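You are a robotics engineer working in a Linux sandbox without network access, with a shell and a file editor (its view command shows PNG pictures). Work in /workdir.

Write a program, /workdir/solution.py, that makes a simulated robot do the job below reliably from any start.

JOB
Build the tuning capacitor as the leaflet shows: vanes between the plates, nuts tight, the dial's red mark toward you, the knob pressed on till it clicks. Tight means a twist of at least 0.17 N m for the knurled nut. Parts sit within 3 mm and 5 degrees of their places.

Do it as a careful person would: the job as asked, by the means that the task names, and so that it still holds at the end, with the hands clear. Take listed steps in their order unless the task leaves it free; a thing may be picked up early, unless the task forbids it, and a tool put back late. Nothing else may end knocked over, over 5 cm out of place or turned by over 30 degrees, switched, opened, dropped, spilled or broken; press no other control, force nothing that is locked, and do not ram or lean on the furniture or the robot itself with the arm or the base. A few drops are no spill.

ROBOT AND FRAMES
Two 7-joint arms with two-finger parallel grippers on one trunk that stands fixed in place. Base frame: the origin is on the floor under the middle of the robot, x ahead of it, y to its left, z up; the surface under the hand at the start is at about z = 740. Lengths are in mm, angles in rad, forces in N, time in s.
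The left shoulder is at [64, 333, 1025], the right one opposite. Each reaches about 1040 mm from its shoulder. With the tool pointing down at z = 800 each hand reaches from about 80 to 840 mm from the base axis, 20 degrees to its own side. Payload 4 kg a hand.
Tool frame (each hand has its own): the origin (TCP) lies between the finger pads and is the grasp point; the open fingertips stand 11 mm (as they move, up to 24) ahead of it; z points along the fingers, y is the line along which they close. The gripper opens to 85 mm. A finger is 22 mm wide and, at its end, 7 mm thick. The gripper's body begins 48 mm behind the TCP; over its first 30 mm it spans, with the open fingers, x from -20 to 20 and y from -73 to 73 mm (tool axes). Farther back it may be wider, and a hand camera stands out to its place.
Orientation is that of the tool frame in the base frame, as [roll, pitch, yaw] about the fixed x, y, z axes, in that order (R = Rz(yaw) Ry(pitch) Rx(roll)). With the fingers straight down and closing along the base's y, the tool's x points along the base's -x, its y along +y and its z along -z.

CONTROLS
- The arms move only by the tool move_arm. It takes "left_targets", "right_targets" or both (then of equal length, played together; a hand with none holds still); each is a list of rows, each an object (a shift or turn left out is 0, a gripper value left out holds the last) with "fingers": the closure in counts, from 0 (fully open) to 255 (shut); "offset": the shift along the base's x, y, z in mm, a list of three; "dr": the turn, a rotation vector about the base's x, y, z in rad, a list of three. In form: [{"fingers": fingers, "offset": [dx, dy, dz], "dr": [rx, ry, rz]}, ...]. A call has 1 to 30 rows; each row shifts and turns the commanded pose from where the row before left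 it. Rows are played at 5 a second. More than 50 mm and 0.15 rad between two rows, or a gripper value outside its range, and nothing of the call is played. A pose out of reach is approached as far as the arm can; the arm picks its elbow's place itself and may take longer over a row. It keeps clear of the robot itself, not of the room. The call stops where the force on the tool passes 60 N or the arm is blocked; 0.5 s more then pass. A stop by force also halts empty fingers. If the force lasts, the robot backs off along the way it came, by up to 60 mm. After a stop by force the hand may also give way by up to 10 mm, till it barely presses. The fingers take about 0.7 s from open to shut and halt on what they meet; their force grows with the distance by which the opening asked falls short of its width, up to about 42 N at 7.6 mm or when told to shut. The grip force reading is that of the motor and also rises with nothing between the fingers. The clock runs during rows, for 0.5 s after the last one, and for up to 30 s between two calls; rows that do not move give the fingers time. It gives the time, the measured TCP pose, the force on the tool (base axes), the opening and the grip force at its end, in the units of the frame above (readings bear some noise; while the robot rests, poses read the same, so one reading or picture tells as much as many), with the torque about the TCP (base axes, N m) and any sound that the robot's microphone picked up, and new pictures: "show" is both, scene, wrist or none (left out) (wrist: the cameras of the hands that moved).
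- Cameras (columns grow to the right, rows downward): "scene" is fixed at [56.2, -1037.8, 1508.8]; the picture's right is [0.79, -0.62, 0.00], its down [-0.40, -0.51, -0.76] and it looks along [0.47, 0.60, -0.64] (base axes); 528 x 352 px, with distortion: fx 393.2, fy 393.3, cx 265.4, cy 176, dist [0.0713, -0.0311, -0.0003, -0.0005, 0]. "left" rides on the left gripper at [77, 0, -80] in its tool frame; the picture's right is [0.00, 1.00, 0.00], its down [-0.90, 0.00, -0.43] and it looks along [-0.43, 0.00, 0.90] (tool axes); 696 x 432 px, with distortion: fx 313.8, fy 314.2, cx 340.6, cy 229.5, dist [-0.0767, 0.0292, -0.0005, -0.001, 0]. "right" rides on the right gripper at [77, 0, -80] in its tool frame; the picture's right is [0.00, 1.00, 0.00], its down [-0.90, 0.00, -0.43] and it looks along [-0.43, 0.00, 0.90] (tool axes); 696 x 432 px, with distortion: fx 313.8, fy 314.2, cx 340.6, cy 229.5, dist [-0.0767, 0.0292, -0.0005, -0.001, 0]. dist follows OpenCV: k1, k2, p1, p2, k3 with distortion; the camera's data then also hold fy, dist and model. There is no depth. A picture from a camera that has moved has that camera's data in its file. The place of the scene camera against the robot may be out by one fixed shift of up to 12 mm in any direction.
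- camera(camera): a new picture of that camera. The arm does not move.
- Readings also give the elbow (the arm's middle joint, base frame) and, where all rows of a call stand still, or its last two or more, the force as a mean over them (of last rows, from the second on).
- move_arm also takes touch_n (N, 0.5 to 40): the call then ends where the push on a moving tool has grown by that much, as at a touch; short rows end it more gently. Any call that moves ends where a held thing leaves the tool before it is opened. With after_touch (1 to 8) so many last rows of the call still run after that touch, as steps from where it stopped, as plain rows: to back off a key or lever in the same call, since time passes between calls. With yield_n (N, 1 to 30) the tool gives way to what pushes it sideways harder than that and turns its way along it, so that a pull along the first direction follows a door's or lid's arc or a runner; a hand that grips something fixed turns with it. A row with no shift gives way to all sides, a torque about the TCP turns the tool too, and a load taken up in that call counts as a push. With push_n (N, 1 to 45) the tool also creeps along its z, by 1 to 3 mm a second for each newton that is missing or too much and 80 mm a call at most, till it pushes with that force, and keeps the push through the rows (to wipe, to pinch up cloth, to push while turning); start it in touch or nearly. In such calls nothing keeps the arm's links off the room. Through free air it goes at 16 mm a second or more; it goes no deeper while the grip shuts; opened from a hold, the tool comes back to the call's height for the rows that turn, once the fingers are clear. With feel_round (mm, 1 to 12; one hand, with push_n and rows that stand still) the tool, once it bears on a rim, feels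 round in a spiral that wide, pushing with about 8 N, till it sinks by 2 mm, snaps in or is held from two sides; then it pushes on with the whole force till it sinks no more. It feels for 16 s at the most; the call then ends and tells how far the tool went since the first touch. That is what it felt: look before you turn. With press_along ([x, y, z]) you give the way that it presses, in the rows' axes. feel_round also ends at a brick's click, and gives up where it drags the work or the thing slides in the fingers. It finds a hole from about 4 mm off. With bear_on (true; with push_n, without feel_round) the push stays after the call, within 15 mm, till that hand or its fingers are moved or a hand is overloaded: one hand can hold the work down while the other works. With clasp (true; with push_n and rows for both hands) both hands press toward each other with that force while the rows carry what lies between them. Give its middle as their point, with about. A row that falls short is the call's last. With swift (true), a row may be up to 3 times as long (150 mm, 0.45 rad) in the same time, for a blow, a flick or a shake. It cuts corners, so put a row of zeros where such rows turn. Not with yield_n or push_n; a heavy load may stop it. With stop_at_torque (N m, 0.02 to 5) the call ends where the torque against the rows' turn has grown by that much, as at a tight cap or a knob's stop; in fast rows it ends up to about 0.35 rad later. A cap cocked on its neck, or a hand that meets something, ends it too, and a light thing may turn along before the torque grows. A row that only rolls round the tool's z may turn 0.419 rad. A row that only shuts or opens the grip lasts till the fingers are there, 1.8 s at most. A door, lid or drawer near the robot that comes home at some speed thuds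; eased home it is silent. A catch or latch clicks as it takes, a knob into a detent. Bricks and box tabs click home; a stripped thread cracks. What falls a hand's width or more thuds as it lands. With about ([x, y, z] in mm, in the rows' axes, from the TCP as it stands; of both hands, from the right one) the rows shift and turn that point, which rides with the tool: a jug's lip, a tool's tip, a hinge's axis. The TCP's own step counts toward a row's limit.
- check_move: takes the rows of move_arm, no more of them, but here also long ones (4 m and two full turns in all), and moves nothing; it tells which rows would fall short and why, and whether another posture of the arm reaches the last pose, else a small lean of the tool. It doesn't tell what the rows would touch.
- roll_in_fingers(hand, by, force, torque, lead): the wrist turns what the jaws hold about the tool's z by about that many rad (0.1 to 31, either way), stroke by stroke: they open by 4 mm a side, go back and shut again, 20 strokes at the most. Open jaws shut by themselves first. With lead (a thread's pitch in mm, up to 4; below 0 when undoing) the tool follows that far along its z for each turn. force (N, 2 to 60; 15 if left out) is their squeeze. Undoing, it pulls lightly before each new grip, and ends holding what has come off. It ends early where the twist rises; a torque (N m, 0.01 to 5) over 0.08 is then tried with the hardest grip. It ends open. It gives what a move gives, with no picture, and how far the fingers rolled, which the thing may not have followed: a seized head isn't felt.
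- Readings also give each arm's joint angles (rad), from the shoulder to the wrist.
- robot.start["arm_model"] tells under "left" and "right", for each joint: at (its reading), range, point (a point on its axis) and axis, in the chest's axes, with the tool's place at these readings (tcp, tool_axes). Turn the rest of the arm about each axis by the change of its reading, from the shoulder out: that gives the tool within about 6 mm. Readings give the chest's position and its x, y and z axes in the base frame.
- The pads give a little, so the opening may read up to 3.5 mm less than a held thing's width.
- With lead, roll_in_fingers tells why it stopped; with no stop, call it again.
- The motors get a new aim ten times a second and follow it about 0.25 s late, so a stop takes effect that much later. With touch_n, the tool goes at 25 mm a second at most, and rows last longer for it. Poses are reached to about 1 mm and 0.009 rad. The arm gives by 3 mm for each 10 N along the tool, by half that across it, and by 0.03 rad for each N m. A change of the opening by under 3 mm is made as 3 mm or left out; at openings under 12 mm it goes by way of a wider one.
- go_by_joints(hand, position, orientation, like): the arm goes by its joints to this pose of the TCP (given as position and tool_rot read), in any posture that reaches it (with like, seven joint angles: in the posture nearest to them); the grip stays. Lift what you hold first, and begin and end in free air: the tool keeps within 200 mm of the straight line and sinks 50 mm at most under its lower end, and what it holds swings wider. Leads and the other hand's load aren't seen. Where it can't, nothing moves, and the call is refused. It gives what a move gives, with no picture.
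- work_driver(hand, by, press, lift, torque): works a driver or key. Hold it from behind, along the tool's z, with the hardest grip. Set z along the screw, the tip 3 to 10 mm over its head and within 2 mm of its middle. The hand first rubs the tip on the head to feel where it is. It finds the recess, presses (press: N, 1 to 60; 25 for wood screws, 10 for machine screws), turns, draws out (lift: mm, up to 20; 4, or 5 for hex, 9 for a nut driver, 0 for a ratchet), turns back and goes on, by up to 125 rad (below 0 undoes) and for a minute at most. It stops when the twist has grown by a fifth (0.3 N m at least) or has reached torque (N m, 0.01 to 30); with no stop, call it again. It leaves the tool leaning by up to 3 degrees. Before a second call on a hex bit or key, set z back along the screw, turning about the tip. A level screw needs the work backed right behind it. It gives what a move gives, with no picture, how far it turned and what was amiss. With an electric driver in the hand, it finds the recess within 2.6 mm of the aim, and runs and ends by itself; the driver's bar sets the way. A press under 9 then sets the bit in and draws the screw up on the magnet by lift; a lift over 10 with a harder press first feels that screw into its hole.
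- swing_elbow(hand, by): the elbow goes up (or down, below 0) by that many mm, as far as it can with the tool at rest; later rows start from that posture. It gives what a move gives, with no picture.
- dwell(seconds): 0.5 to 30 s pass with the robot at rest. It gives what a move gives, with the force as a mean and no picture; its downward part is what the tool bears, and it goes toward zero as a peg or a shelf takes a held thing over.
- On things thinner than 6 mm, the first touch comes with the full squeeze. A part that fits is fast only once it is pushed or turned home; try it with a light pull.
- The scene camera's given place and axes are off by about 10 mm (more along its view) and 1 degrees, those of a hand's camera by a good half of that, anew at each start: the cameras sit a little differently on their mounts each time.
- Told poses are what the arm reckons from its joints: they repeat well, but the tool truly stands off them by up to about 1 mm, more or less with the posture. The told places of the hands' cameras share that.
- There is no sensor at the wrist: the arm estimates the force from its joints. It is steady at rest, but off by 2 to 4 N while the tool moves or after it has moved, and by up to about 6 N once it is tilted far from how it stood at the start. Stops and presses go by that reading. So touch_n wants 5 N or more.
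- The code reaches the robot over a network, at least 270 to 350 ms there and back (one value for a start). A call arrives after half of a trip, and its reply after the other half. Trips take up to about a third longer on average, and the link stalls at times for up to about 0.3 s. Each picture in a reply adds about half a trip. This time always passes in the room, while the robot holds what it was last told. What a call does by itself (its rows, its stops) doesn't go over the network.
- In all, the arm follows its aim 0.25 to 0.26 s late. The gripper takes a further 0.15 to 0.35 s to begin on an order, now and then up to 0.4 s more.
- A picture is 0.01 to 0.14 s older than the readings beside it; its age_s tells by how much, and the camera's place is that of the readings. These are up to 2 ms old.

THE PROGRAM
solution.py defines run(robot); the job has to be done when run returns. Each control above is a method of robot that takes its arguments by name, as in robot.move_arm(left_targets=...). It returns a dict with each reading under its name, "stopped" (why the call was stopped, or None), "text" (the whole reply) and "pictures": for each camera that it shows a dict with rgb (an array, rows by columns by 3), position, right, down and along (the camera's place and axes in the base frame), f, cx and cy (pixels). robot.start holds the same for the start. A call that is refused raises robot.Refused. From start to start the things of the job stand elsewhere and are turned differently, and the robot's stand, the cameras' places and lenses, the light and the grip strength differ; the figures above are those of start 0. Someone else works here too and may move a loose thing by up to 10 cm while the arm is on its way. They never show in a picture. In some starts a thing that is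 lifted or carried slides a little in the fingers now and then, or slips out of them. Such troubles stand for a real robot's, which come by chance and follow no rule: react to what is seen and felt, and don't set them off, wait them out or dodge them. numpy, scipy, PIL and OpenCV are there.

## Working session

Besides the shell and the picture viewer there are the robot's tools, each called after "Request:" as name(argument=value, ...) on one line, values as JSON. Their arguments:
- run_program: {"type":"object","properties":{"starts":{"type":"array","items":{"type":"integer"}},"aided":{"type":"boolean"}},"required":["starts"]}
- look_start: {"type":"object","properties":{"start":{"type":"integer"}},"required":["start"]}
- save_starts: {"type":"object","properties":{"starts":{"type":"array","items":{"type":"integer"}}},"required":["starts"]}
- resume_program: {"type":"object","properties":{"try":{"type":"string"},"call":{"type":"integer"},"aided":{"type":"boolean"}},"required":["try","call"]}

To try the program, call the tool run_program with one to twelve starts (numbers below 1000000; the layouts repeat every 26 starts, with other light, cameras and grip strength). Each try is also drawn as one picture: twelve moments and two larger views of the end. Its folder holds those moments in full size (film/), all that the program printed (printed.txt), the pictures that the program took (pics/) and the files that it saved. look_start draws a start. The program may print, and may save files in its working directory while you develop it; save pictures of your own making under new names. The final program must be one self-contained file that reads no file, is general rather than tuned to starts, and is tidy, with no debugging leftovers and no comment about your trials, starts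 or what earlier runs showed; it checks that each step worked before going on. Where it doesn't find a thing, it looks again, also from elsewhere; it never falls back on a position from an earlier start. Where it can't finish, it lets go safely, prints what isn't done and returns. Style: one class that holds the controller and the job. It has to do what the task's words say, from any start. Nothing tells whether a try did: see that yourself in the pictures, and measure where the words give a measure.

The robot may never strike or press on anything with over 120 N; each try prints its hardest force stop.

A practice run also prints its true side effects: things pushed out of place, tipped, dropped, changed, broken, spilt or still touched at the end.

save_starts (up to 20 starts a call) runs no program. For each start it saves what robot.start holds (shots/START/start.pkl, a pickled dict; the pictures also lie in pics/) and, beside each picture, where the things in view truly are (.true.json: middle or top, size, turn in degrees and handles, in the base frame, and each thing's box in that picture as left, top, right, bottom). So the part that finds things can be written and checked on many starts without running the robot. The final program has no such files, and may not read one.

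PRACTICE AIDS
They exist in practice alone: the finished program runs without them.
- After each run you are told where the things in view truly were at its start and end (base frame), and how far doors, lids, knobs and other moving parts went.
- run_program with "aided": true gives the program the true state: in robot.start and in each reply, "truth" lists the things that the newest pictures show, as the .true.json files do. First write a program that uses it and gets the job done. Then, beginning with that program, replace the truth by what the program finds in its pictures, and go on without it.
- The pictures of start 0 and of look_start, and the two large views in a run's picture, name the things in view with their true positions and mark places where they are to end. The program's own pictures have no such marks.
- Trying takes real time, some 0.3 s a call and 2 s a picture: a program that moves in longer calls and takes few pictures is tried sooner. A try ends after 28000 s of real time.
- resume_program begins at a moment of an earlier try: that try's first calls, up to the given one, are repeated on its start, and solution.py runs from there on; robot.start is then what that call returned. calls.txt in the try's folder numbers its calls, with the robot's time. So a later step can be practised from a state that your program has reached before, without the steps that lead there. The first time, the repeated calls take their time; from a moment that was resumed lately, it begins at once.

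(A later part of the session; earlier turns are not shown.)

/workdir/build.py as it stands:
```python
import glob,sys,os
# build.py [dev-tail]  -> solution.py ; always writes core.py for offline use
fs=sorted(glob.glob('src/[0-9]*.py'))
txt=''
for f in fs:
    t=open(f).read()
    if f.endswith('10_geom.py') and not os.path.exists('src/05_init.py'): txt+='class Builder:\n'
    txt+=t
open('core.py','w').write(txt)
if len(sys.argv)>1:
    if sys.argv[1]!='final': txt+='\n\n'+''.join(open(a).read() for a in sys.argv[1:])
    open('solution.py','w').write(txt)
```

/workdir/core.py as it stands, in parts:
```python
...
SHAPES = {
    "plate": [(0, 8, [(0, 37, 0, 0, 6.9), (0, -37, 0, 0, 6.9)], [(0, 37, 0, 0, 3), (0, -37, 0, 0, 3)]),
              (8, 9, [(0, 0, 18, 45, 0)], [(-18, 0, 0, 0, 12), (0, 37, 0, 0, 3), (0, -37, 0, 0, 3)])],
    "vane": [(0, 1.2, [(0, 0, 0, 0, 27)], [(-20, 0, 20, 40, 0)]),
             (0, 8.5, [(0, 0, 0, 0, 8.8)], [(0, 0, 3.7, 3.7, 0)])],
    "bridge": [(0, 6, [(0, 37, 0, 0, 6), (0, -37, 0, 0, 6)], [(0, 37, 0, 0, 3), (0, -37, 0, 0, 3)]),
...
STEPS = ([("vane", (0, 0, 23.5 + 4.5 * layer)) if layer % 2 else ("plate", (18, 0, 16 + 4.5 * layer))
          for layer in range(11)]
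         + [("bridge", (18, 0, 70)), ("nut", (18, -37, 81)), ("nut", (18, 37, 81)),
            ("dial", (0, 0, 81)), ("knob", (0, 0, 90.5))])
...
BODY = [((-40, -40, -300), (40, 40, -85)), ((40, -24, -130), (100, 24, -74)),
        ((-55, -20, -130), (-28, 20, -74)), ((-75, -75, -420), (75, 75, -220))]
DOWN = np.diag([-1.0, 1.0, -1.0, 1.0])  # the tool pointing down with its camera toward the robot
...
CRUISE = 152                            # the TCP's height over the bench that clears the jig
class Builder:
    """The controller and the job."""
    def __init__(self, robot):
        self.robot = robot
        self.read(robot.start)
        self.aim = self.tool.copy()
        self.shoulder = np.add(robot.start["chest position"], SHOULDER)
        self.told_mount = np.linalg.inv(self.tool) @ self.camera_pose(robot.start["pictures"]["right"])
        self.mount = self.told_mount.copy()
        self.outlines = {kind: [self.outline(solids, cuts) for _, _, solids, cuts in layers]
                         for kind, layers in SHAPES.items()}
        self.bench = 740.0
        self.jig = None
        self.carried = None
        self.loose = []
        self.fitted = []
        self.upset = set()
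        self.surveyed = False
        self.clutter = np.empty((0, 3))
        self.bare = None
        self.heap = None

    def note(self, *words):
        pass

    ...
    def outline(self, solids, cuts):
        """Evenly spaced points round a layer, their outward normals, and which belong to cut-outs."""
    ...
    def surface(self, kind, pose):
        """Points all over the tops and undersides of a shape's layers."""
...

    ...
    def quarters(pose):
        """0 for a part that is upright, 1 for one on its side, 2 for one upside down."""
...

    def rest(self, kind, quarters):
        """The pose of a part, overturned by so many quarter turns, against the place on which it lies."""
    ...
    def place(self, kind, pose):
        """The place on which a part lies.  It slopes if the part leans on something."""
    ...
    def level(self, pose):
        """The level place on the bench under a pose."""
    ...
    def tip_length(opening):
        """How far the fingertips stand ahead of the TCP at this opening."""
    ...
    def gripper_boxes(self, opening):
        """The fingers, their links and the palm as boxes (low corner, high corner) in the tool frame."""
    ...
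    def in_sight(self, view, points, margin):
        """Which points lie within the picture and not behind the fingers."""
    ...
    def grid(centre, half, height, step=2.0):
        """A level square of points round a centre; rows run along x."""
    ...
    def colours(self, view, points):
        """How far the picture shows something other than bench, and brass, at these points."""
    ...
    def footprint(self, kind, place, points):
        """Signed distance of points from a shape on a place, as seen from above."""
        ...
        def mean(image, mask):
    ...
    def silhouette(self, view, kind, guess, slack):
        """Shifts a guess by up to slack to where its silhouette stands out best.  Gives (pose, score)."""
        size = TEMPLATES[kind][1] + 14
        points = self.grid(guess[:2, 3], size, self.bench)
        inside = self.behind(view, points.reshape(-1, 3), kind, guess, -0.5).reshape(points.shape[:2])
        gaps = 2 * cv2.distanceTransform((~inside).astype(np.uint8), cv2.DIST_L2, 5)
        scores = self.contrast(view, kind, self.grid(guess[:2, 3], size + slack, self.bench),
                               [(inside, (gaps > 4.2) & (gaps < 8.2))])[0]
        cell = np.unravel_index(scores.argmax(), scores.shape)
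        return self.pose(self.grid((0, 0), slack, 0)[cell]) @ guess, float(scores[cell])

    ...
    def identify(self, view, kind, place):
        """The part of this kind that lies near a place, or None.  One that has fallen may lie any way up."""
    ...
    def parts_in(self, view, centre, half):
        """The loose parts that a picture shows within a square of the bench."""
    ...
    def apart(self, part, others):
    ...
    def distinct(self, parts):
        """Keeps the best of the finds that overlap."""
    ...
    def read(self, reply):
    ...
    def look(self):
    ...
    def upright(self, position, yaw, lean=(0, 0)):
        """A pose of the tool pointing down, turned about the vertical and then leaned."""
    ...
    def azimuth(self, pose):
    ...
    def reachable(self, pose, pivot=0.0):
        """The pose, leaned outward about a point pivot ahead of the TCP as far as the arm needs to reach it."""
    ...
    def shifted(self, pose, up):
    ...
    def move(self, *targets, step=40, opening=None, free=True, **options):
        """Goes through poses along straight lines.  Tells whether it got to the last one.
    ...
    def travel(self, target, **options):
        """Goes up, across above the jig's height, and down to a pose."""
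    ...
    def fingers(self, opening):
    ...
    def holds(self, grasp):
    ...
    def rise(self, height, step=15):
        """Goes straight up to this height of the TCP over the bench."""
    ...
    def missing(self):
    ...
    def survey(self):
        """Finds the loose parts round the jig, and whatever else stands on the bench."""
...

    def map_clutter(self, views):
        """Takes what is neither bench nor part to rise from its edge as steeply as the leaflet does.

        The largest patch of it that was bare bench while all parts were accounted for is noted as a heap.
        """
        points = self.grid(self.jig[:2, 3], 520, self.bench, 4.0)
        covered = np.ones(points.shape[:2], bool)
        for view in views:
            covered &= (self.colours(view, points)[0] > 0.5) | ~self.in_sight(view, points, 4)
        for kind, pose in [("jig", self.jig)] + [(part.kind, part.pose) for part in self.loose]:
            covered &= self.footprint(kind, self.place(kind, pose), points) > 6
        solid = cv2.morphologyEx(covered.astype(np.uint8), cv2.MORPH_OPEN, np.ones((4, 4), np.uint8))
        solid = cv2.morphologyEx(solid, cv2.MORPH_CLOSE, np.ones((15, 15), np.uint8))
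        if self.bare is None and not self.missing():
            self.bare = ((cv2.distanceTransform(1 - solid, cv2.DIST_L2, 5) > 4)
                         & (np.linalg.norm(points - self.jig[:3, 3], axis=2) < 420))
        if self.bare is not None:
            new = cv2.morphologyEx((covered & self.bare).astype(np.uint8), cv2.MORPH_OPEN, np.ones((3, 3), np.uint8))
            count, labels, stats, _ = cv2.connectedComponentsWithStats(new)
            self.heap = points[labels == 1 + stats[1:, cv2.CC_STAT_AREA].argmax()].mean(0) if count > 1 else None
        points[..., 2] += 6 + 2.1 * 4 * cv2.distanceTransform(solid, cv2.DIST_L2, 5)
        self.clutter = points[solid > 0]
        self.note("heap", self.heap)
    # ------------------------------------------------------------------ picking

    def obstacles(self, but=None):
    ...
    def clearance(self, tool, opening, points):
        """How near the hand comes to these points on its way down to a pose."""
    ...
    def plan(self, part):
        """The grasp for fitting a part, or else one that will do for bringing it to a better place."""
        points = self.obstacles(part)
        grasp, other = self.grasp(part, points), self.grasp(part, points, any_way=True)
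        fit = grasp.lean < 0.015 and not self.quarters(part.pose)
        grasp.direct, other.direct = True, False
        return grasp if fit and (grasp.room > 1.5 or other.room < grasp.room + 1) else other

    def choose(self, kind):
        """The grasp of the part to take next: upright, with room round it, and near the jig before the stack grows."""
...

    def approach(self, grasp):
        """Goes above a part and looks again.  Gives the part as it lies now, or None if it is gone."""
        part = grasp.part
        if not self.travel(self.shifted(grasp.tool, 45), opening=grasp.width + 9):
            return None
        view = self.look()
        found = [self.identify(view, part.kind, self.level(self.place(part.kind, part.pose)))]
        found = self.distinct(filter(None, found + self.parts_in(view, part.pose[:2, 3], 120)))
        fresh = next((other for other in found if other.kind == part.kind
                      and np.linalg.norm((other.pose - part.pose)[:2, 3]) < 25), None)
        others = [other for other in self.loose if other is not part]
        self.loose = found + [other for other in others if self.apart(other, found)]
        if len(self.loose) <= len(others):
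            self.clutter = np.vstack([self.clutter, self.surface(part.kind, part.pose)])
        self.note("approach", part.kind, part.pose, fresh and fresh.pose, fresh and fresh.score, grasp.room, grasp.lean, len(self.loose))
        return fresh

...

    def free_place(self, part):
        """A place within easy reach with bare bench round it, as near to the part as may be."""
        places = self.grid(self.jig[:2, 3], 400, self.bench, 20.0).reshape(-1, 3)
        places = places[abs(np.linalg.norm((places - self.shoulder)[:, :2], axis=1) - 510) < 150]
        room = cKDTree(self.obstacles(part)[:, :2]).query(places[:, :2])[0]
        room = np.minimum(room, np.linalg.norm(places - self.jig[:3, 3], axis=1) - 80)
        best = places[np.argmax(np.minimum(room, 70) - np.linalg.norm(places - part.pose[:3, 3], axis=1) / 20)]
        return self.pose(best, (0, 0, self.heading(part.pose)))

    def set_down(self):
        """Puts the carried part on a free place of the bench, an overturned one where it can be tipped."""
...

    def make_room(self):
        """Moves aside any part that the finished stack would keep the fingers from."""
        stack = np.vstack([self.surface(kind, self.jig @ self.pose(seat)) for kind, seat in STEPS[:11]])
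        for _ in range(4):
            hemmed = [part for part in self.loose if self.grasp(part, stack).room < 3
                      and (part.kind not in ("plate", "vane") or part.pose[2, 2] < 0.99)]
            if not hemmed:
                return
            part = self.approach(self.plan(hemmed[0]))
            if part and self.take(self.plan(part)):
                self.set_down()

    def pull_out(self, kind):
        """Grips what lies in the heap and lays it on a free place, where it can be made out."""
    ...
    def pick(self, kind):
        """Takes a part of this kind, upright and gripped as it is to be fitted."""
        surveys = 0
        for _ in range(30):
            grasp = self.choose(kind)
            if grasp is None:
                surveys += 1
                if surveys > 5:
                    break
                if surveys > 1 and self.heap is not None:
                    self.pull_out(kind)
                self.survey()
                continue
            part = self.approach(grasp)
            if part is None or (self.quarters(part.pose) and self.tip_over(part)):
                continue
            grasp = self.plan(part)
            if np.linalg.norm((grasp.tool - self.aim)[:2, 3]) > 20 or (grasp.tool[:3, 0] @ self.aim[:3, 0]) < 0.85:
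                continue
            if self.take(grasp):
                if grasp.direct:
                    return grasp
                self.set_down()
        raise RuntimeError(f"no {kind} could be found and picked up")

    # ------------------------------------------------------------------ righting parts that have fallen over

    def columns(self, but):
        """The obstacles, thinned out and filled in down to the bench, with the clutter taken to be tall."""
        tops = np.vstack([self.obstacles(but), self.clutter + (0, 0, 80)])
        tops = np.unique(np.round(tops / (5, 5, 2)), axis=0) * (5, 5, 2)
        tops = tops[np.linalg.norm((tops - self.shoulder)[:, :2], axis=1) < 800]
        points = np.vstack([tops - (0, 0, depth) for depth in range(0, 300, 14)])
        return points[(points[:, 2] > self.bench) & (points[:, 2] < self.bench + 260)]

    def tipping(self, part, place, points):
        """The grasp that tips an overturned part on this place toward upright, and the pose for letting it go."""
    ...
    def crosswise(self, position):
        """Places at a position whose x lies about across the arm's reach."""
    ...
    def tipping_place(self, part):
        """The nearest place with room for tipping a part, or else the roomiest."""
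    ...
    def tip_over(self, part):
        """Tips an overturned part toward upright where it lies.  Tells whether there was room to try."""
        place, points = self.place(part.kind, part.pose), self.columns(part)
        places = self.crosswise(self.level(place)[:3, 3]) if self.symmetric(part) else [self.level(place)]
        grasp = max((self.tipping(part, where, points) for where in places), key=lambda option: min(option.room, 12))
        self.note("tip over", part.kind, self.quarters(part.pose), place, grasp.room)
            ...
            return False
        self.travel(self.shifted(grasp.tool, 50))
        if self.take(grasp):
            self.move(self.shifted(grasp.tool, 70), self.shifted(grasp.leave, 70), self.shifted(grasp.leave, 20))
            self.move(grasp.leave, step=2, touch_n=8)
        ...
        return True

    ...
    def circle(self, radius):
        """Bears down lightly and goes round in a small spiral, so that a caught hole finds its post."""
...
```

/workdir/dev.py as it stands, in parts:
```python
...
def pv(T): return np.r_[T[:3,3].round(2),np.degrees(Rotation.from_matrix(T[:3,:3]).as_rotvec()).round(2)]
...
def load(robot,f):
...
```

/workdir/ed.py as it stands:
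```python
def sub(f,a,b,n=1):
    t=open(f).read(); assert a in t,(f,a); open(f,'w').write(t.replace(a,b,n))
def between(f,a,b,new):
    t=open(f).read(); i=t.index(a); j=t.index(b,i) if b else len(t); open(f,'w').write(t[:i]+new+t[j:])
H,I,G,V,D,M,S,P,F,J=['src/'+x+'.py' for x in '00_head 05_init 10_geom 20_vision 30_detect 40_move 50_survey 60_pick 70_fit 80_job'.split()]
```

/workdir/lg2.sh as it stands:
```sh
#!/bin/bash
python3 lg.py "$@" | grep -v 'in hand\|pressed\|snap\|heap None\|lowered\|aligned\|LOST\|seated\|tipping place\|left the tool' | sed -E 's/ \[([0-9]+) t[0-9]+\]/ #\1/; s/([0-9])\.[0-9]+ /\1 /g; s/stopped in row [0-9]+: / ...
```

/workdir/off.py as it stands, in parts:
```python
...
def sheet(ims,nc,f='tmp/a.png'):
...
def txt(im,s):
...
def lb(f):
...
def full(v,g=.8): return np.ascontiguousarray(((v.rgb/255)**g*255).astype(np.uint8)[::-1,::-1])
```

```bash
cd /workdir && for s in 38 40 41 42; do ./lg2.sh 025_start$s | awk '{k=$4" "$5; c[k]++; if(c[k]<=7) print}' | head -34; done
```

```text
===== 025_start38
 1 vane #71 DROP vane jig [437 -479.6]
 1 vane #72    >  (heard: thud) F (0 -1 0.8) w 85 at [437 -479 151.4]
 1 vane #80 survey 4 () 15 ()
 2 plate #109 DROP plate part [449 -648.6]
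 2 plate #110    >  (heard: thud) F (0 0 -0.6) w 85 at [457 -623 151.7]
 2 plate #130 survey 10 (vane) 13 ()
 5 vane #201 DROP vane part [665 -647.7]
 5 vane #202    >  (heard: thud) F (-0 -0 0.4) w 84 at [665 -647 151.9]
 5 vane #222 survey 10 (knob) 10 ((vane 0 1 [639 -637 743 5 -34 -20]))
 5 vane #250 survey 10 (knob) 10 ((vane 0 1 [639 -637 742 4 -34 -20.2]))
 6 plate #299 survey 10 (knob) 9 ((vane 0 1 [639 -637 743 4 -35 -20]))
 9 vane #372 approach vane [638 -637 745 4 -33 -19.9] [641 -638 745 3 -33 -20.4] 1 38 0 6
 9 vane #388 approach vane [644 -639 744 3 -33 -20.5] [647 -641 745 2 -34 -21.8] 1 38 0 6
 9 vane #396 approach vane [647 -641 745 2 -34 -21.8] [650 -643 745 2 -35 -21.5] 1 38 0 6
 9 vane #492 approach vane [667 -653 746 3 -45 -25.8] [669 -655 746 3 -48 -27.3] 1 36 0 6
 9 vane #596 approach vane [673 -660 748 -1 -56 -33.1] [671 -663 746 -22 -43 -29.4] 1 11 0 6
===== 025_start40
 0 plate #34 DROP plate jig [565 -389.3]
 0 plate #35    >  (heard: thud) F (-0 -0 0.2) w 85 at [555 -365 151.7]
 0 plate #43 survey 4 () 16 ((plate 0 1 [531 -411 740 -13 12 94.2]))
 0 plate #53 approach plate [532 -412 740 -13 13 93.9] [532 -395 748 132 -121 -0] 1 14 0 16
 0 plate #53 tip over plate 2 [532 -395 739 0 0 -84.9] -inf
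 0 plate #62 PUT BACK plate
 0 plate #65 set down plate [674 -350 739 0 0 -0.3] [0 -0 0 0 0 0]
 2 plate #111 approach plate [541 -396 744 -11 -15 -84.7] [532 -394 748 132 -121 -0] 1 12 0 14
 2 plate #111 tip over plate 2 [532 -394 739 0 0 -85] -inf
 2 plate #113 approach plate [458 -348 739 0 0 -10.8] None None 33 0 13
 2 plate #115 tip over plate 2 [532 -394 739 0 0 -84.9] -inf
 2 plate #124 PUT BACK plate
 2 plate #127 set down plate [634 -330 739 0 0 -0.2] [-0 -0 0 0 0 -0.1]
 3 vane #158 DROP vane part [446 -591.9]
 3 vane #159    >  (heard: thud) F (-0 0 0.0) w 85 at [446 -592 151.9]
 3 vane #167 survey 4 () 13 ((plate 2 1 [532 -393 739 0 0 -84.8]))
 3 vane #176 set down vane [354 -650 739 0 0 6.3] [0 0 -0 -0 0 0]
 5 vane #228 DROP vane part [652 -601.4]
 5 vane #229    >  (heard: thud) F (-0 -0 0.8) w 84 at [652 -601 151.9]
 5 vane #249 survey 10 (dial) 10 ((plate 2 1 [531 -394 739 0 0 -84.9]) (vane 0 1 [650 -607 745 -0 -22 99.7]))
 5 vane #251 approach vane [650 -607 745 -0 -22 99.7] None None 42 0 10
 9 vane #355 survey 10 (dial) 6 ((plate 2 1 [531 -394 739 0 0 -85]) (vane 0 1 [650 -607 746 -0 -22 99.7]))
 9 vane #357 approach vane [650 -607 746 -0 -22 99.7] None None 39 0 6
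 9 vane #377 survey 10 (dial) 6 ((plate 2 1 [531 -394 739 0 0 -84.8]) (vane 0 1 [652 -608 743 -2 -23 100.2]))
 9 vane #379 approach vane [652 -608 743 -2 -23 100.2] None None 38 0 6
 9 vane #399 survey 10 (dial) 6 ((plate 2 1 [531 -394 739 0 0 -84.9]) (vane 0 1 [650 -607 746 0 -23 99.4]))
 9 vane #401 approach vane [650 -607 746 0 -23 99.4] None None 39 0 6
 9 vane #421 survey 10 (dial) 6 ((plate 2 1 [531 -394 739 0 0 -84.9]) (vane 0 1 [650 -607 746 -0 -22 99.6]))
 9 vane #423 approach vane [650 -607 746 -0 -22 99.6] None None 39 0 6
 9 vane #443 survey 10 (dial) 6 ((plate 2 1 [531 -394 739 0 0 -84.8]) (vane 0 1 [649 -607 746 0 -23 99.4]))
 9 vane #445 approach vane [649 -607 746 0 -23 99.4] None None 39 0 6
===== 025_start41
 0 plate #35 set down bridge [664 -410 739 0 0 4.2] [-0 -0 -0 0 0 0]
 3 vane #108 DROP vane jig [469 -512.2]
 3 vane #109    >  (heard: thud) F (-0 -0 -0.4) w 84 at [469 -512 152.4]
 3 vane #117 survey 4 () 13 ((vane 0 1 [487 -509 743 -2 -50 4.1]))
 5 vane #167 DROP vane part [383 -653.4]
 5 vane #168    >  (heard: thud) F (-1 -0 1.4) w 85 at [383 -653 152.1]
 5 vane #176 survey 4 () 11 ((vane 2 1 [359 -653 739 0 0 -160.5]) (vane 0 1 [488 -509 745 -2 -50 4]))
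 5 vane #191    > TOUCH () F (0 0 0.7) w 17 at [524 -471 114.7]
 5 vane #193    > TOUCH () F (-1 -1 1.3) w 17 at [524 -471 114.7]
 5 vane #195    > TOUCH () F (-0 -1 2.1) w 17 at [524 -471 114.5]
 5 vane #197    > TOUCH () F (0 -0 1.5) w 17 at [524 -471 114.5]
 5 vane #203    > TOUCH () F (-2 1 -0.6) w 17 at [524 -470 114.8]
 5 vane #205    > TOUCH () F (-0 -0 0.7) w 17 at [524 -470 114.6]
 5 vane #207    > TOUCH () F (0 0 0.9) w 17 at [524 -470 114.5]
 5 vane #210 PUT BACK vane
 5 vane #213 set down vane [664 -530 739 0 0 -1.8] [-0 0 -0 0 -0 0.1]
 7 vane #259 tip over vane 2 [359 -655 739 0 0 -160.2] -74.5
 7 vane #266 set down vane [374 -590 739 0 0 65.7] [0 -1 -0 0 -0 0.1]
 7 vane #270 tip over vane 2 [375 -589 739 0 0 64.8] -21.1
 7 vane #272 tip over vane 2 [374 -590 739 0 0 64.9] -19.5
 7 vane #279 set down vane [374 -590 739 0 0 65.7] [-0 0 0 0 -0 -0.1]
 7 vane #283 tip over vane 2 [375 -588 739 0 0 65.5] -16.3
 7 vane #285 tip over vane 2 [374 -589 739 0 0 65.8] -15.6
 7 vane #292 set down vane [374 -590 739 0 0 65.7] [0 0 -0 0 0 -0]
 7 vane #296 tip over vane 2 [375 -589 739 0 0 65.6] -15.8
 7 vane #298 tip over vane 2 [374 -590 739 0 0 65.6] -15.4
 7 vane #305 set down vane [374 -590 739 0 0 65.7] [-0 -0 -0 0 0 0.3]
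 7 vane #318 set down vane [374 -590 739 0 0 65.7] [-0 0 -0 0 0 -0]
===== 025_start42
 1 vane #59 DROP vane jig [606 -576.9]
 1 vane #60    >  (heard: thud) F (0 0 0.3) w 85 at [606 -576 151.6]
 1 vane #68 heap [737 -145 739.6]
 1 vane #68 survey 4 () 15 ((vane 2 1 [643 -557 739 0 0 -153.2]))
 1 vane #70 approach vane [643 -557 748 41 -175 -0] [643 -558 748 41 -175 -0] 1 -3 0 15
 1 vane #73    > TOUCH () F (-0 1 3.6) w 63 at [643 -558 27.7]
 1 vane #73 take vane None 63 [-0 -0 -4 0 0 -0.2]
 1 vane #77 approach vane [643 -558 748 41 -175 -0] [643 -558 748 41 -175 -0] 1 -3 0 15
 1 vane #78    > the arm was blocked (hand on something outside) (stops so far: 1) F (-1 0 3.1) w 63 at [598 -532 66.2]
 1 vane #79    > TOUCH (stops so far: 1) F (-2 0 2.6) w 63 at [597 -530 66.2]
 1 vane #79 take vane None 63 [28 46 -43 -6 -4 -104.4]
 1 vane #80    >  (stops so far: 1) F (-1 0 2.5) w 63 at [597 -529 66.1]
 1 vane #81    >  (stops so far: 1) F (-0 0 1.8) w 63 at [597 -530 90.8]
 1 vane #82    >  (stops so far: 1) F (-0 0 2.6) w 63 at [643 -558 66.8]
 1 vane #83    >  (stops so far: 1) F (-0 0 2.7) w 63 at [643 -558 67.3]
 1 vane #83 approach vane [643 -558 748 41 -175 -0] [643 -558 748 40 -175 -0] 1 -3 0 15
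 1 vane #84    >  (stops so far: 1) F (37 8 -2.4) w 61 at [671 -547 54.8]
 1 vane #85    > TOUCH (stops so far: 1) F (2 0 0.4) w 63 at [672 -548 55.5]
 1 vane #85 take vane None 63 [30 3 -32 -1 1 2.4]
 1 vane #86    >  (stops so far: 1) F (2 0 0.6) w 63 at [672 -547 55.5]
 1 vane #87    >  (stops so far: 1) F (0 -0 0.6) w 63 at [671 -548 80]
 1 vane #89 approach vane [643 -558 748 40 -175 -0] [643 -558 748 40 -175 -0] 1 -3 0 15
 4 plate #166 DROP plate part [496 -625]
 4 plate #187 survey 10 (nut) 11 ((vane 2 1 [643 -559 739 0 0 -154.6]))
 4 plate #189 approach vane [643 -559 748 39 -175 -0] [644 -559 748 40 -175 -0] 1 -2 0 11
 4 plate #192    > TOUCH (stops so far: 1) F (-0 2 2.7) w 63 at [644 -560 28.3]
 4 plate #192 take vane None 63 [-0 0 -5 0 0 -0.3]
 4 plate #196 approach vane [644 -559 748 40 -175 -0] [643 -559 748 40 -175 -0] 1 -2 0 11
 4 plate #197    > the arm was blocked (hand on something outside) (stops so far: 2) F (0 -0 3.3) w 63 at [599 -532 68.8]
 4 plate #198    > TOUCH (stops so far: 2) F (-0 1 3.3) w 62 at [597 -529 68.2]
 4 plate #198 take vane None 62 [28 47 -45 -5 -6 -103.4]
 4 plate #202 approach vane [643 -559 748 40 -175 -0] [643 -559 748 40 -175 -0] 1 -2 0 11
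 4 plate #204    > TOUCH (stops so far: 2) F (0 -0 2.4) w 63 at [671 -547 54.7]
```

```bash
cd /workdir && cat > t25.py <<'E'
from off import *
import sys,time
def ld(d,n):
    fs=sorted(glob.glob('runs/'+d+'/state*.pkl'),key=lambda s:int(s.split('state')[-1][:-4]))
    b=Builder.__new__(Builder); b.__dict__.update(pickle.load(open(fs[n],'rb'))); b.outlines={k:[b.outline(s,c) for _,_,s,c in L] for k,L in SHAPES.items()}
    return b
if __name__=='__main__':
  ims=[]
  for d in ('025_start39','025_start41'):
    b=ld(d,-1); part=[p for p in b.loose if p.kind=='vane' and b.quarters(p.pose)==2][0]; loose=b.loose
    for mode in (0,1):
        b.loose=loose if mode==0 else []
        P=b.columns(part); im=np.zeros((480,520,3),np.uint8)+30
        def px(p): return int(260-(p[1]+480)/2),int(500-(p[0])/2)
        for p in P[P[:,2]<b.bench+15]: cv2.circle(im,px(p),1,(120,120,120),-1)
        cv2.circle(im,px(b.shoulder),5,(255,255,0),-1)
        spots=b.grid(b.jig[:2,3],420,b.bench,30.).reshape(-1,3)
        spots=spots[(abs(np.linalg.norm((spots-b.shoulder)[:,:2],axis=1)-470)<110)&(cKDTree(P[:,:2]).query(spots[:,:2])[0]>35)]
        t0=time.time()
        for s in spots:
            for pl in b.crosswise(s):
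                r=b.tipping(part,pl,P).room
                if r>-10: cv2.line(im,px(s),px(s+pl[:3,0]*20),(0,255,0) if r>3 else (255,0,0),1)
            cv2.circle(im,px(s),1,(255,255,255),-1)
        print(d,mode,len(spots),time.time()-t0); ims.append(im)
  sheet(ims,2)
E
python3 t25.py; cp tmp/a.png tmp/b.png; grep 'in hand' runs/025_start40/log.txt | head -5 | cut -c1-120; sed -n '/\[372 /,/\[390 /p' runs/025_start38/log.txt | cut -c1-190 | head -12; cat > t26.py <<'E'
from off import *
import sys
ims=[txt(full(lb('runs/'+a+'.pkl')[1])[:300,148:548],a) for a in sys.argv[1:]]
sheet(ims,3)
E
python3 t26.py 025_start38/v372 025_start40/v251 025_start42/v070 025_start40/v053 025_start40/v062 025_start38/v596
```

```text
025_start39 0 122 92.24594712257385
025_start39 1 152 110.04844880104065
025_start41 0 128 86.80311441421509
025_start41 1 157 103.67849636077881
[62 t152] in hand plate 0.79 [2.01 -0.44 -1.14 -1.40 -2.31 -0.87]
[76 t185] in hand plate 0.89 [-1.18 -0.35 -0.72 0.85 2.43 -0.26]
[79 t189] in hand plate 0.77 [0.03 -0.07 0.02 0.06 -0.40 -0.04]
[83 t195] in hand plate 0.83 [-0.02 -0.10 0.21 -0.15 0.10 0.10]
[97 t222] in hand vane 0.85 [-0.19 -0.33 -0.03 -0.13 0.06 -0.18]
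[372 t952] approach vane [638.43 -637.53 745.19 4.09 -33.08 -19.98] [641.47 -638.84 745.10 3.33 -33.20 -20.40] 1.41 38.77 0.55 6
[376 t962] take vane [0.40 3.84 31.28 -127.31 126.97 -0.01] 0.00 [0.30 0.04 0.13 -0.25 0.05 -0.09]
[380 t970] approach vane [641.47 -638.84 745.10 3.33 -33.20 -20.40] [644.20 -639.66 744.77 3.26 -33.45 -20.50] 1.40 38.69 0.55 6
[384 t980] take vane [0.97 3.39 31.20 127.28 -126.91 -0.06] 0.00 [-0.21 -0.05 -0.18 -0.28 -0.00 -0.16]
[388 t987] approach vane [644.20 -639.66 744.77 3.26 -33.45 -20.50] [647.53 -641.58 745.12 2.98 -34.58 -21.85] 1.41 38.62 0.55 6
[392 t997] take vane [1.00 2.51 31.74 -126.93 127.54 -0.25] 0.00 [0.29 0.04 0.29 0.05 0.09 0.18]
[396 t1004] approach vane [647.53 -641.58 745.12 2.98 -34.58 -21.85] [650.60 -643.51 745.51 2.15 -35.27 -21.59] 1.40 38.86 0.57 6
[400 t1014] take vane [1.28 2.32 31.13 127.38 -126.71 -0.27] 0.00 [-0.55 0.20 0.06 0.11 -0.45 -0.24]
[404 t1021] approach vane [650.60 -643.51 745.51 2.15 -35.27 -21.59] [653.32 -644.49 745.27 3.05 -35.74 -21.66] 1.42 37.50 0.58 6
[408 t1032] take vane [1.15 3.83 31.74 -126.94 127.45 -0.18] 0.00 [-0.22 -0.32 0.14 -0.00 0.16 0.23]
[412 t1039] approach vane [653.32 -644.49 745.27 3.05 -35.74 -21.66] [655.85 -645.90 745.50 3.29 -36.89 -21.96] 1.38 36.59 0.58 6
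[416 t1049] take vane [0.79 4.09 32.17 -127.15 127.31 -0.76] 0.00 [0.18 0.29 -0.24 0.30 0.34 0.11]
```

View /workdir/tmp/b.png

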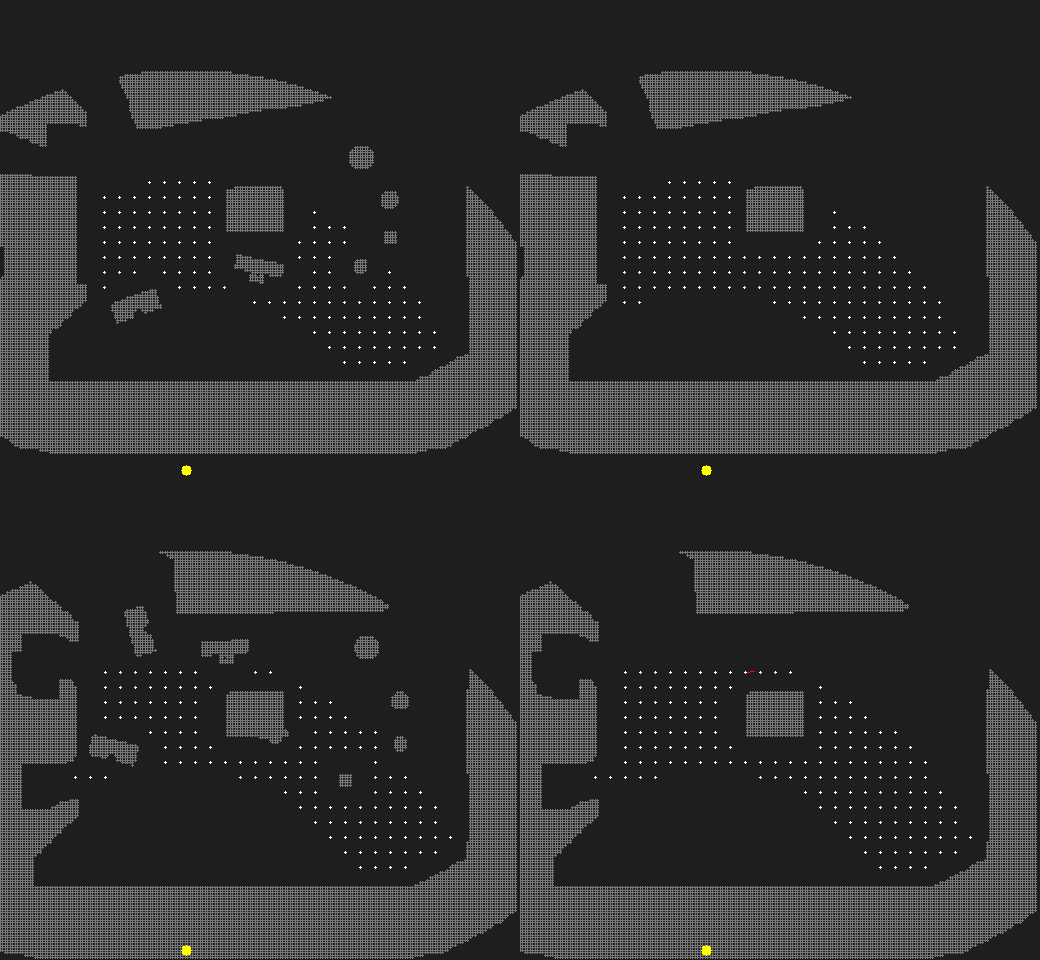

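View /workdir/tmp/a.png

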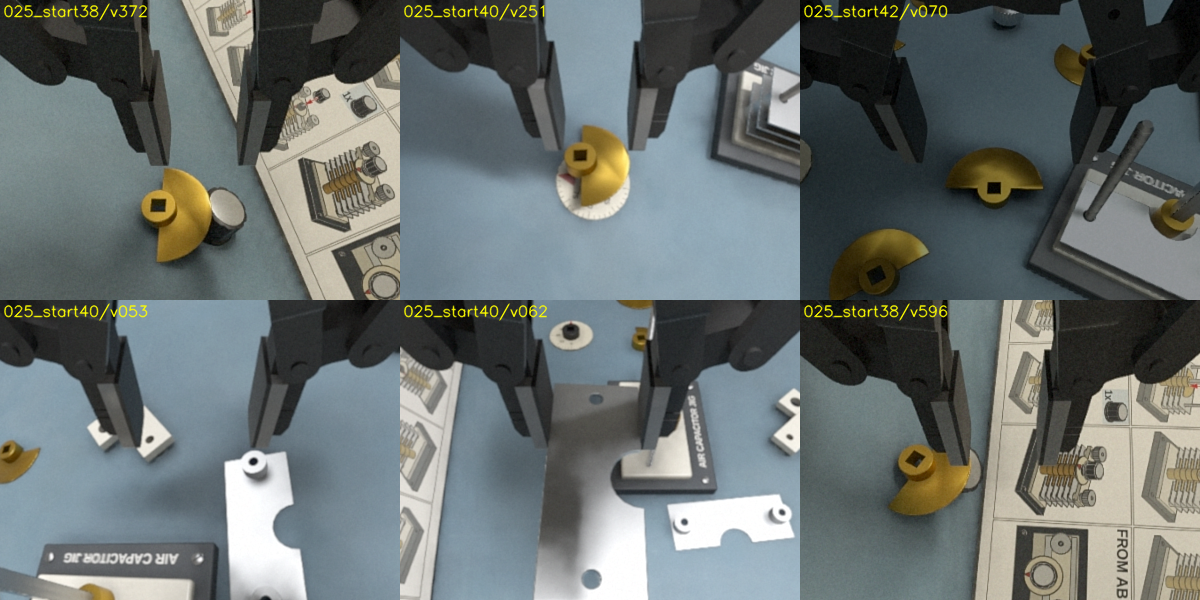

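```bash
cd /workdir && cat > tmp/e4.py <<'E'
from ed import *
sub(H,'((-75, -75, -420), (75, 75, -220))','((-58, -58, -400), (58, 58, -220))')
sub(I,'''        self.clutter = np.empty((0, 3))
''','''        self.clutter = self.standing = np.empty((0, 3))
''')
sub(I,'''        self.heap = None
''','''        self.heap = None
        self.random = np.random.default_rng(0)
''')
between(S,'    def map_clutter',None,'''    def map_clutter(self, views):
        """Takes what is neither bench nor part to rise from its edge as steeply as the leaflet does.

        The largest patch of it that was bare bench while all parts were accounted for is noted as a heap.
        """
        def morph(mask, operation, size):
            return cv2.morphologyEx(mask.astype(np.uint8), operation, np.ones((size, size), np.uint8))

        points = self.grid(self.jig[:2, 3], 520, self.bench, 4.0)
        seen = [self.in_sight(view, points, 4) for view in views]
        covered = np.all([(self.colours(view, points)[0] > 0.5) | ~shown for view, shown in zip(views, seen)], 0)
        for kind, pose in [("jig", self.jig)] + [(part.kind, part.pose) for part in self.loose]:
            covered &= self.footprint(kind, self.place(kind, pose), points) > 6
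        solid = morph(morph(covered, cv2.MORPH_OPEN, 4), cv2.MORPH_CLOSE, 15)
        if self.bare is None and not self.missing():
            self.bare = ((cv2.distanceTransform(1 - solid, cv2.DIST_L2, 5) > 4)
                         & (np.linalg.norm(points - self.jig[:3, 3], axis=2) < 420))
        if self.bare is not None:
            count, labels, stats, _ = cv2.connectedComponentsWithStats(morph(covered & self.bare, cv2.MORPH_OPEN, 3))
            self.heap = points[labels == 1 + stats[1:, cv2.CC_STAT_AREA].argmax()] if count > 1 else None
        on_bench = np.any(seen, 0) & (points[..., 0] > np.percentile(points[solid == 0][:, 0], 1) + 100)
        points[..., 2] += 6 + 2.1 * 4 * cv2.distanceTransform(solid, cv2.DIST_L2, 5)
        self.clutter, self.standing = points[solid > 0], points[(solid > 0) & on_bench]
        self.note("heap", None if self.heap is None else (len(self.heap), self.heap.mean(0)))
''')
sub(P,'''with the clutter taken to be tall."""
        tops = np.vstack([self.obstacles(but), self.clutter + (0, 0, 80)])
        tops = np.unique(np.round(tops / (5, 5, 2)), axis=0) * (5, 5, 2)
        tops = tops[np.linalg.norm((tops - self.shoulder)[:, :2], axis=1) < 800]
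        points = np.vstack([tops - (0, 0, depth) for depth in range(0, 300, 14)])
        return points[(points[:, 2] > self.bench) & (points[:, 2] < self.bench + 260)]
''','''with what stands on it taken to be tall."""
        tops = np.vstack([self.obstacles(but), self.standing + (0, 0, 45)])
        tops = tops[np.linalg.norm((tops - self.shoulder)[:, :2], axis=1) < 800]
        tops[:, 2] = np.minimum(tops[:, 2], self.bench + 250)
        tops = tops[np.argsort(-tops[:, 2])]
        tops = tops[np.unique(np.round(tops[:, :2] / 7), axis=0, return_index=True)[1]]
        points = np.vstack([tops - (0, 0, depth) for depth in range(0, 250, 14)])
        return points[points[:, 2] > self.bench]
''')
sub(P,'''        fit = grasp.lean < 0.015 and not self.quarters(part.pose)
''','''        fit = grasp.lean < 0.015 and grasp.room > -2 and not self.quarters(part.pose)
''')
between(P,'    def approach','    def free_place','''    def hover(self, grasp):
        """Goes above a grasp with the fingers open for it, higher if there is little room.  Tells whether it got there."""
        return self.travel(self.shifted(grasp.tool, 45 if grasp.room > 0 else 75), opening=grasp.width + 9)

    def stands_over(self, grasp):
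        return np.linalg.norm((grasp.tool - self.aim)[:2, 3]) < 20 and grasp.tool[:3, 0] @ self.aim[:3, 0] > 0.85

    def look_again(self, part):
        """The part as it lies now, or None if it is gone.  Also notes the parts round it afresh."""
        view = self.look()
        found = [self.identify(view, part.kind, self.level(self.place(part.kind, part.pose)))]
        found = self.distinct(filter(None, found + self.parts_in(view, part.pose[:2, 3], 120)))
        others = [other for other in self.loose if other is not part]
        self.loose = found + [other for other in others if self.apart(other, found)]
        if len(self.loose) <= len(others):
            self.heap = self.surface(part.kind, part.pose)
            self.clutter = np.vstack([self.clutter, self.heap])
        return next((other for other in found if other.kind == part.kind
                     and np.linalg.norm((other.pose - part.pose)[:2, 3]) < 25), None)

    def approach(self, grasp):
        """Goes above a part and looks again.  Gives the grasp for it as it lies now, or None if it is gone."""
        for _ in range(2):
            part = self.look_again(grasp.part) if self.hover(grasp) else None
            self.note("approach", grasp.part.kind, grasp.part.pose, part and part.pose, part and part.score, grasp.room, grasp.lean, len(self.loose))
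            if part is None:
                return None
            grasp = self.plan(part)
            if self.stands_over(grasp):
                break
        return grasp

    def take(self, grasp):
        """Grips a part, notes its pose in the tool frame and lifts it a little.  Tells whether it has it."""
        part, grasp.held = grasp.part, None
        if grasp.room < -2 or not (self.stands_over(grasp) or self.hover(grasp)):
            return False
        wary = {"touch_n": 8, "step": 5} if grasp.room < 3 else {}
        if (self.move(self.reachable(grasp.tool @ self.pose((0, 0, -26))), opening=grasp.width + 9, **wary)
                and self.move(grasp.tool @ self.pose((0, 0, -8)), step=5, touch_n=8)
                and self.move(grasp.tool, step=3, touch_n=8)):
            grasp.held = np.linalg.inv(self.tool) @ grasp.pose
            self.fingers(0)
        self.note("take", part.kind, grasp.held, self.opening, np.linalg.inv(grasp.tool) @ self.tool)
        if grasp.held is not None and self.holds(grasp):
            self.carried = grasp
            self.loose = [other for other in self.loose if other is not part]
        else:
            self.fingers(grasp.width + 9)
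        self.move(self.reachable(self.shifted(self.aim, 25)), step=10)
        return self.carried is not None

''')
between(P,'    def make_room','    # ------------------------------------------------------------------ righting','''    def pull_out(self, kind, heap):
        """Grips whatever lies at these points and lays it on a free place, where it can be made out."""
        points, middle, options = self.obstacles(), heap.mean(0), []
        points = points[np.linalg.norm((points - middle)[:, :2], axis=1) < 250]
        for spot in self.random.choice(heap, 600):
            position, opening = (*spot[:2], self.bench + 3 + self.tip_length(0)), self.random.uniform(45, 70)
            tool = self.reachable(self.upright(position, self.azimuth(self.pose(spot)) + self.random.uniform(0.7, 5.6)))
            room = self.clearance(self.shifted(tool, -7), opening, points)
            options.append((min(room, 5) - np.linalg.norm((spot - middle)[:2]) / 8, tool, opening))
        merit, tool, opening = max(options, key=lambda option: option[0])
        if self.travel(self.shifted(tool, 90), opening=opening):
            self.move(tool, step=5, touch_n=8)
        if self.tool[2, 3] < tool[2, 3] + 20:
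            self.fingers(0)
        self.note("pull out", middle, merit, opening, np.linalg.inv(tool) @ self.tool, self.opening)
        if 2 < self.opening < opening - 3:
            part = SimpleNamespace(kind=kind, pose=self.level(self.tool))
            self.carried = SimpleNamespace(part=part, pose=part.pose, width=self.opening,
                                           held=np.linalg.inv(self.tool) @ part.pose)
            self.rise(70, step=5)
            self.set_down()
        self.rise(CRUISE)
        self.upset.add(kind)

    def relocate(self, grasp):
        """Brings a part to a better place, by pulling it out if it cannot be gripped as planned."""
        if self.take(grasp):
            self.set_down()
        else:
            self.pull_out(grasp.part.kind, self.surface(grasp.part.kind, grasp.part.pose))
            self.survey()

    def make_room(self):
        """Moves aside any part that the finished stack would keep the fingers from."""
        stack = np.vstack([self.surface(kind, self.jig @ self.pose(seat)) for kind, seat in STEPS[:11]])
        for _ in range(4):
            hemmed = [part for part in self.loose if self.grasp(part, stack).room < 3
                      and (part.kind not in ("plate", "vane") or part.pose[2, 2] < 0.99)]
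            if not hemmed:
                return
            grasp = self.approach(self.plan(hemmed[0]))
            if grasp:
                self.relocate(grasp)

    def pick(self, kind):
        """Takes a part of this kind, upright and gripped as it is to be fitted."""
        surveys = misses = 0
        for _ in range(24):
            grasp = self.choose(kind)
            if grasp is None:
                surveys += 1
                if surveys > 5:
                    break
                if surveys > 1 and self.heap is not None:
                    self.pull_out(kind, self.heap)
                self.survey()
                continue
            grasp = self.approach(grasp)
            if grasp is None or (self.quarters(grasp.pose) and self.tip_over(grasp.part)):
                continue
            if not grasp.direct or misses == 2:
                self.relocate(grasp)
                misses = 0
            elif self.take(grasp):
                return grasp
            else:
                misses += 1
        raise RuntimeError(f"no {kind} could be found and picked up")

''')
sub(P,'''        self.travel(self.shifted(grasp.tool, 50))
        if self.take(grasp):
''','''        if self.take(grasp):
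''')
sub(P,'''            part = SimpleNamespace(kind=kind, pose=self.level(self.tool))''','''            part = SimpleNamespace(kind=kind, pose=self.level(self.tool))''')
# empty silhouette guard
sub(D,'''        gaps = 2 * cv2.distanceTransform((~inside)''','''        if not inside.any():
            return guess, 0.0
        gaps = 2 * cv2.distanceTransform((~inside)''')
E
python3 tmp/e4.py; python3 build.py; cat > t27.py <<'E'
from t25 import *
from multiprocessing import Pool
cv2.setNumThreads(1)
def prep(d,n):
    b=ld(d,n); b.random=np.random.default_rng(0)
    import re
    k=int(re.search(r'\[(\d+) t\d+\] survey',open('runs/'+d+'/log.txt').read())[1])
    fs=[f for f in sorted(glob.glob('runs/'+d+'/v*.pkl')) if int(f[-7:-4])<=k][-4:]
    views=[lb(f)[1] for f in fs]; loose=b.loose; b.loose=lb('runs/'+d+'/v%03d.pkl'%(k+2))[0].loose; b.map_clutter(views); b.loose=loose
    return b
def one(a):
    d,n=a; b=prep(d,n); out=[]
    for kind,q in (('vane',2),('plate',2),('nut',1)):
        c=[p for p in b.loose if p.kind==kind]
        if not c: continue
        part=c[0]; old=part.pose; part.pose=b.level(old)@b.rest(kind,q); t0=time.time()
        pl=b.tipping_place(part); out.append('%s %.0f %s %.0fs'%(kind,b.tipping(part,pl,b.columns(part)).room,pv(pl)[[0,1,5]].round().tolist(),time.time()-t0)); part.pose=old
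    return d,out
if __name__=='__main__':
    for r in Pool(2).imap(one,[('024_start%d'%s,9) for s in range(26,38)]): print(*r)
E
timeout 570 python3 t27.py
```

```text
024_start26 ['plate 1 [346.0, -610.0, 61.0] 63s', 'nut 16 [346.0, -670.0, -125.0] 8s']
024_start27 ['vane 4 [616.0, -370.0, -79.0] 36s', 'plate 9 [586.0, -400.0, -82.0] 64s', 'nut 12 [436.0, -460.0, 71.0] 12s']
024_start28 ['plate 12 [465.0, -350.0, -92.0] 29s', 'nut 21 [375.0, -620.0, -117.0] 1s']
024_start29 ['vane 8 [425.0, -530.0, 62.0] 34s', 'plate 12 [485.0, -590.0, 74.0] 66s', 'nut 23 [425.0, -620.0, 67.0] 1s']
024_start30 ['vane 7 [394.0, -621.0, 64.0] 35s', 'plate 8 [454.0, -351.0, -93.0] 71s', 'nut 17 [514.0, -651.0, 40.0] 0s']
024_start31 ['vane 1 [395.0, -560.0, 56.0] 37s', 'plate 7 [455.0, -650.0, 66.0] 69s', 'nut 16 [425.0, -680.0, -119.0] 4s']
024_start32 ['vane 12 [395.0, -619.0, 64.0] 38s', 'plate 20 [485.0, -289.0, -84.0] 16s', 'nut 16 [425.0, -679.0, -119.0] 2s']
024_start33 ['vane 9 [425.0, -470.0, 54.0] 26s', 'plate 16 [485.0, -320.0, -88.0] 16s', 'nut 17 [485.0, -680.0, -144.0] 1s']
024_start34 ['vane 5 [456.0, -280.0, -82.0] 31s', 'plate 11 [456.0, -370.0, -95.0] 57s', 'nut 16 [426.0, -670.0, -118.0] 2s']
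024_start35 ['vane 12 [395.0, -621.0, 64.0] 6s', 'plate 21 [485.0, -321.0, -88.0] 14s', 'nut 14 [395.0, -651.0, -118.0] 1s']
024_start36 ['vane -1 [394.0, -650.0, 62.0] 35s', 'plate 7 [454.0, -290.0, -99.0] 54s', 'nut 17 [424.0, -620.0, -113.0] 7s']
024_start37 ['vane 4 [455.0, -470.0, 56.0] 36s', 'plate 14 [425.0, -560.0, 58.0] 9s', 'nut 15 [485.0, -680.0, -144.0] 0s']
```

```bash
cd /workdir && cat > t28.py <<'E'
from t27 import *
def one(a):
    d,n=a; b=prep(d,n); out=[]
    for kind,q in (('vane',2),('bridge',2)):
        part=SimpleNamespace(kind=kind,pose=b.level(b.pose((450,-650,0)))@b.rest(kind,q)); b.loose=[]; t0=time.time()
        P=b.columns(part); spots=b.grid(b.jig[:2,3],300,b.bench,40.).reshape(-1,3)
        spots=spots[(abs(np.linalg.norm((spots-b.shoulder)[:,:2],axis=1)-460)<100)&(cKDTree(P[:,:2]).query(spots[:,:2])[0]>45)]
        R=sorted([(b.tipping(part,pl,P).room,i,pl) for i,(pl) in enumerate(pl for s in spots for pl in b.crosswise(s))],key=lambda r:-r[0])
        out.append('%s n>8: %d best %s'%(kind,sum(r[0]>8 for r in R),[(round(r[0]),pv(r[2])[[0,1,5]].round().astype(int).tolist()) for r in R[:2]]))
        if d.endswith('26'):
            g=b.tipping(part,R[0][2],P)
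            for h in (g.tool,g.leave):
                B=np.vstack([b.gripper_boxes(g.width+9),BODY]); print(kind,[round(float(h[2,3]+(x*h[2,:3]).min(0).sum()-b.bench)) for x in B[::1]])
    return d,out
if __name__=='__main__':
    for r in Pool(2).imap(one,[('024_start%d'%s,9) for s in (26,27,30,31,34,36)]): print(*r)
E
timeout 570 python3 t28.py
```

```text
024_start26 ['vane n>8: 1 best [(11, [326, -600, 60]), (6, [366, -560, 53])]', 'bridge n>8: 3 best [(19, [366, -640, -120]), (12, [446, -280, 98])]']
024_start27 ['vane n>8: 2 best [(11, [326, -600, 60]), (9, [366, -560, 53])]', 'bridge n>8: 5 best [(17, [366, -640, -120]), (13, [606, -320, 91])]']
024_start30 ['vane n>8: 1 best [(10, [374, -551, 55]), (4, [414, -471, 54])]', 'bridge n>8: 1 best [(18, [454, -311, 108]), (8, [454, -511, -129])]']
024_start31 ['vane n>8: 0 best [(7, [375, -550, 55]), (3, [455, -350, -78])]', 'bridge n>8: 1 best [(16, [455, -310, 108]), (8, [455, -510, -129])]']
024_start34 ['vane n>8: 6 best [(13, [416, -560, 58]), (11, [416, -520, 47])]', 'bridge n>8: 10 best [(16, [456, -360, 101]), (15, [496, -280, 97])]']
024_start36 ['vane n>8: 1 best [(9, [414, -470, 54]), (7, [374, -550, 55])]', 'bridge n>8: 4 best [(19, [454, -310, 108]), (11, [414, -230, 91])]']
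```

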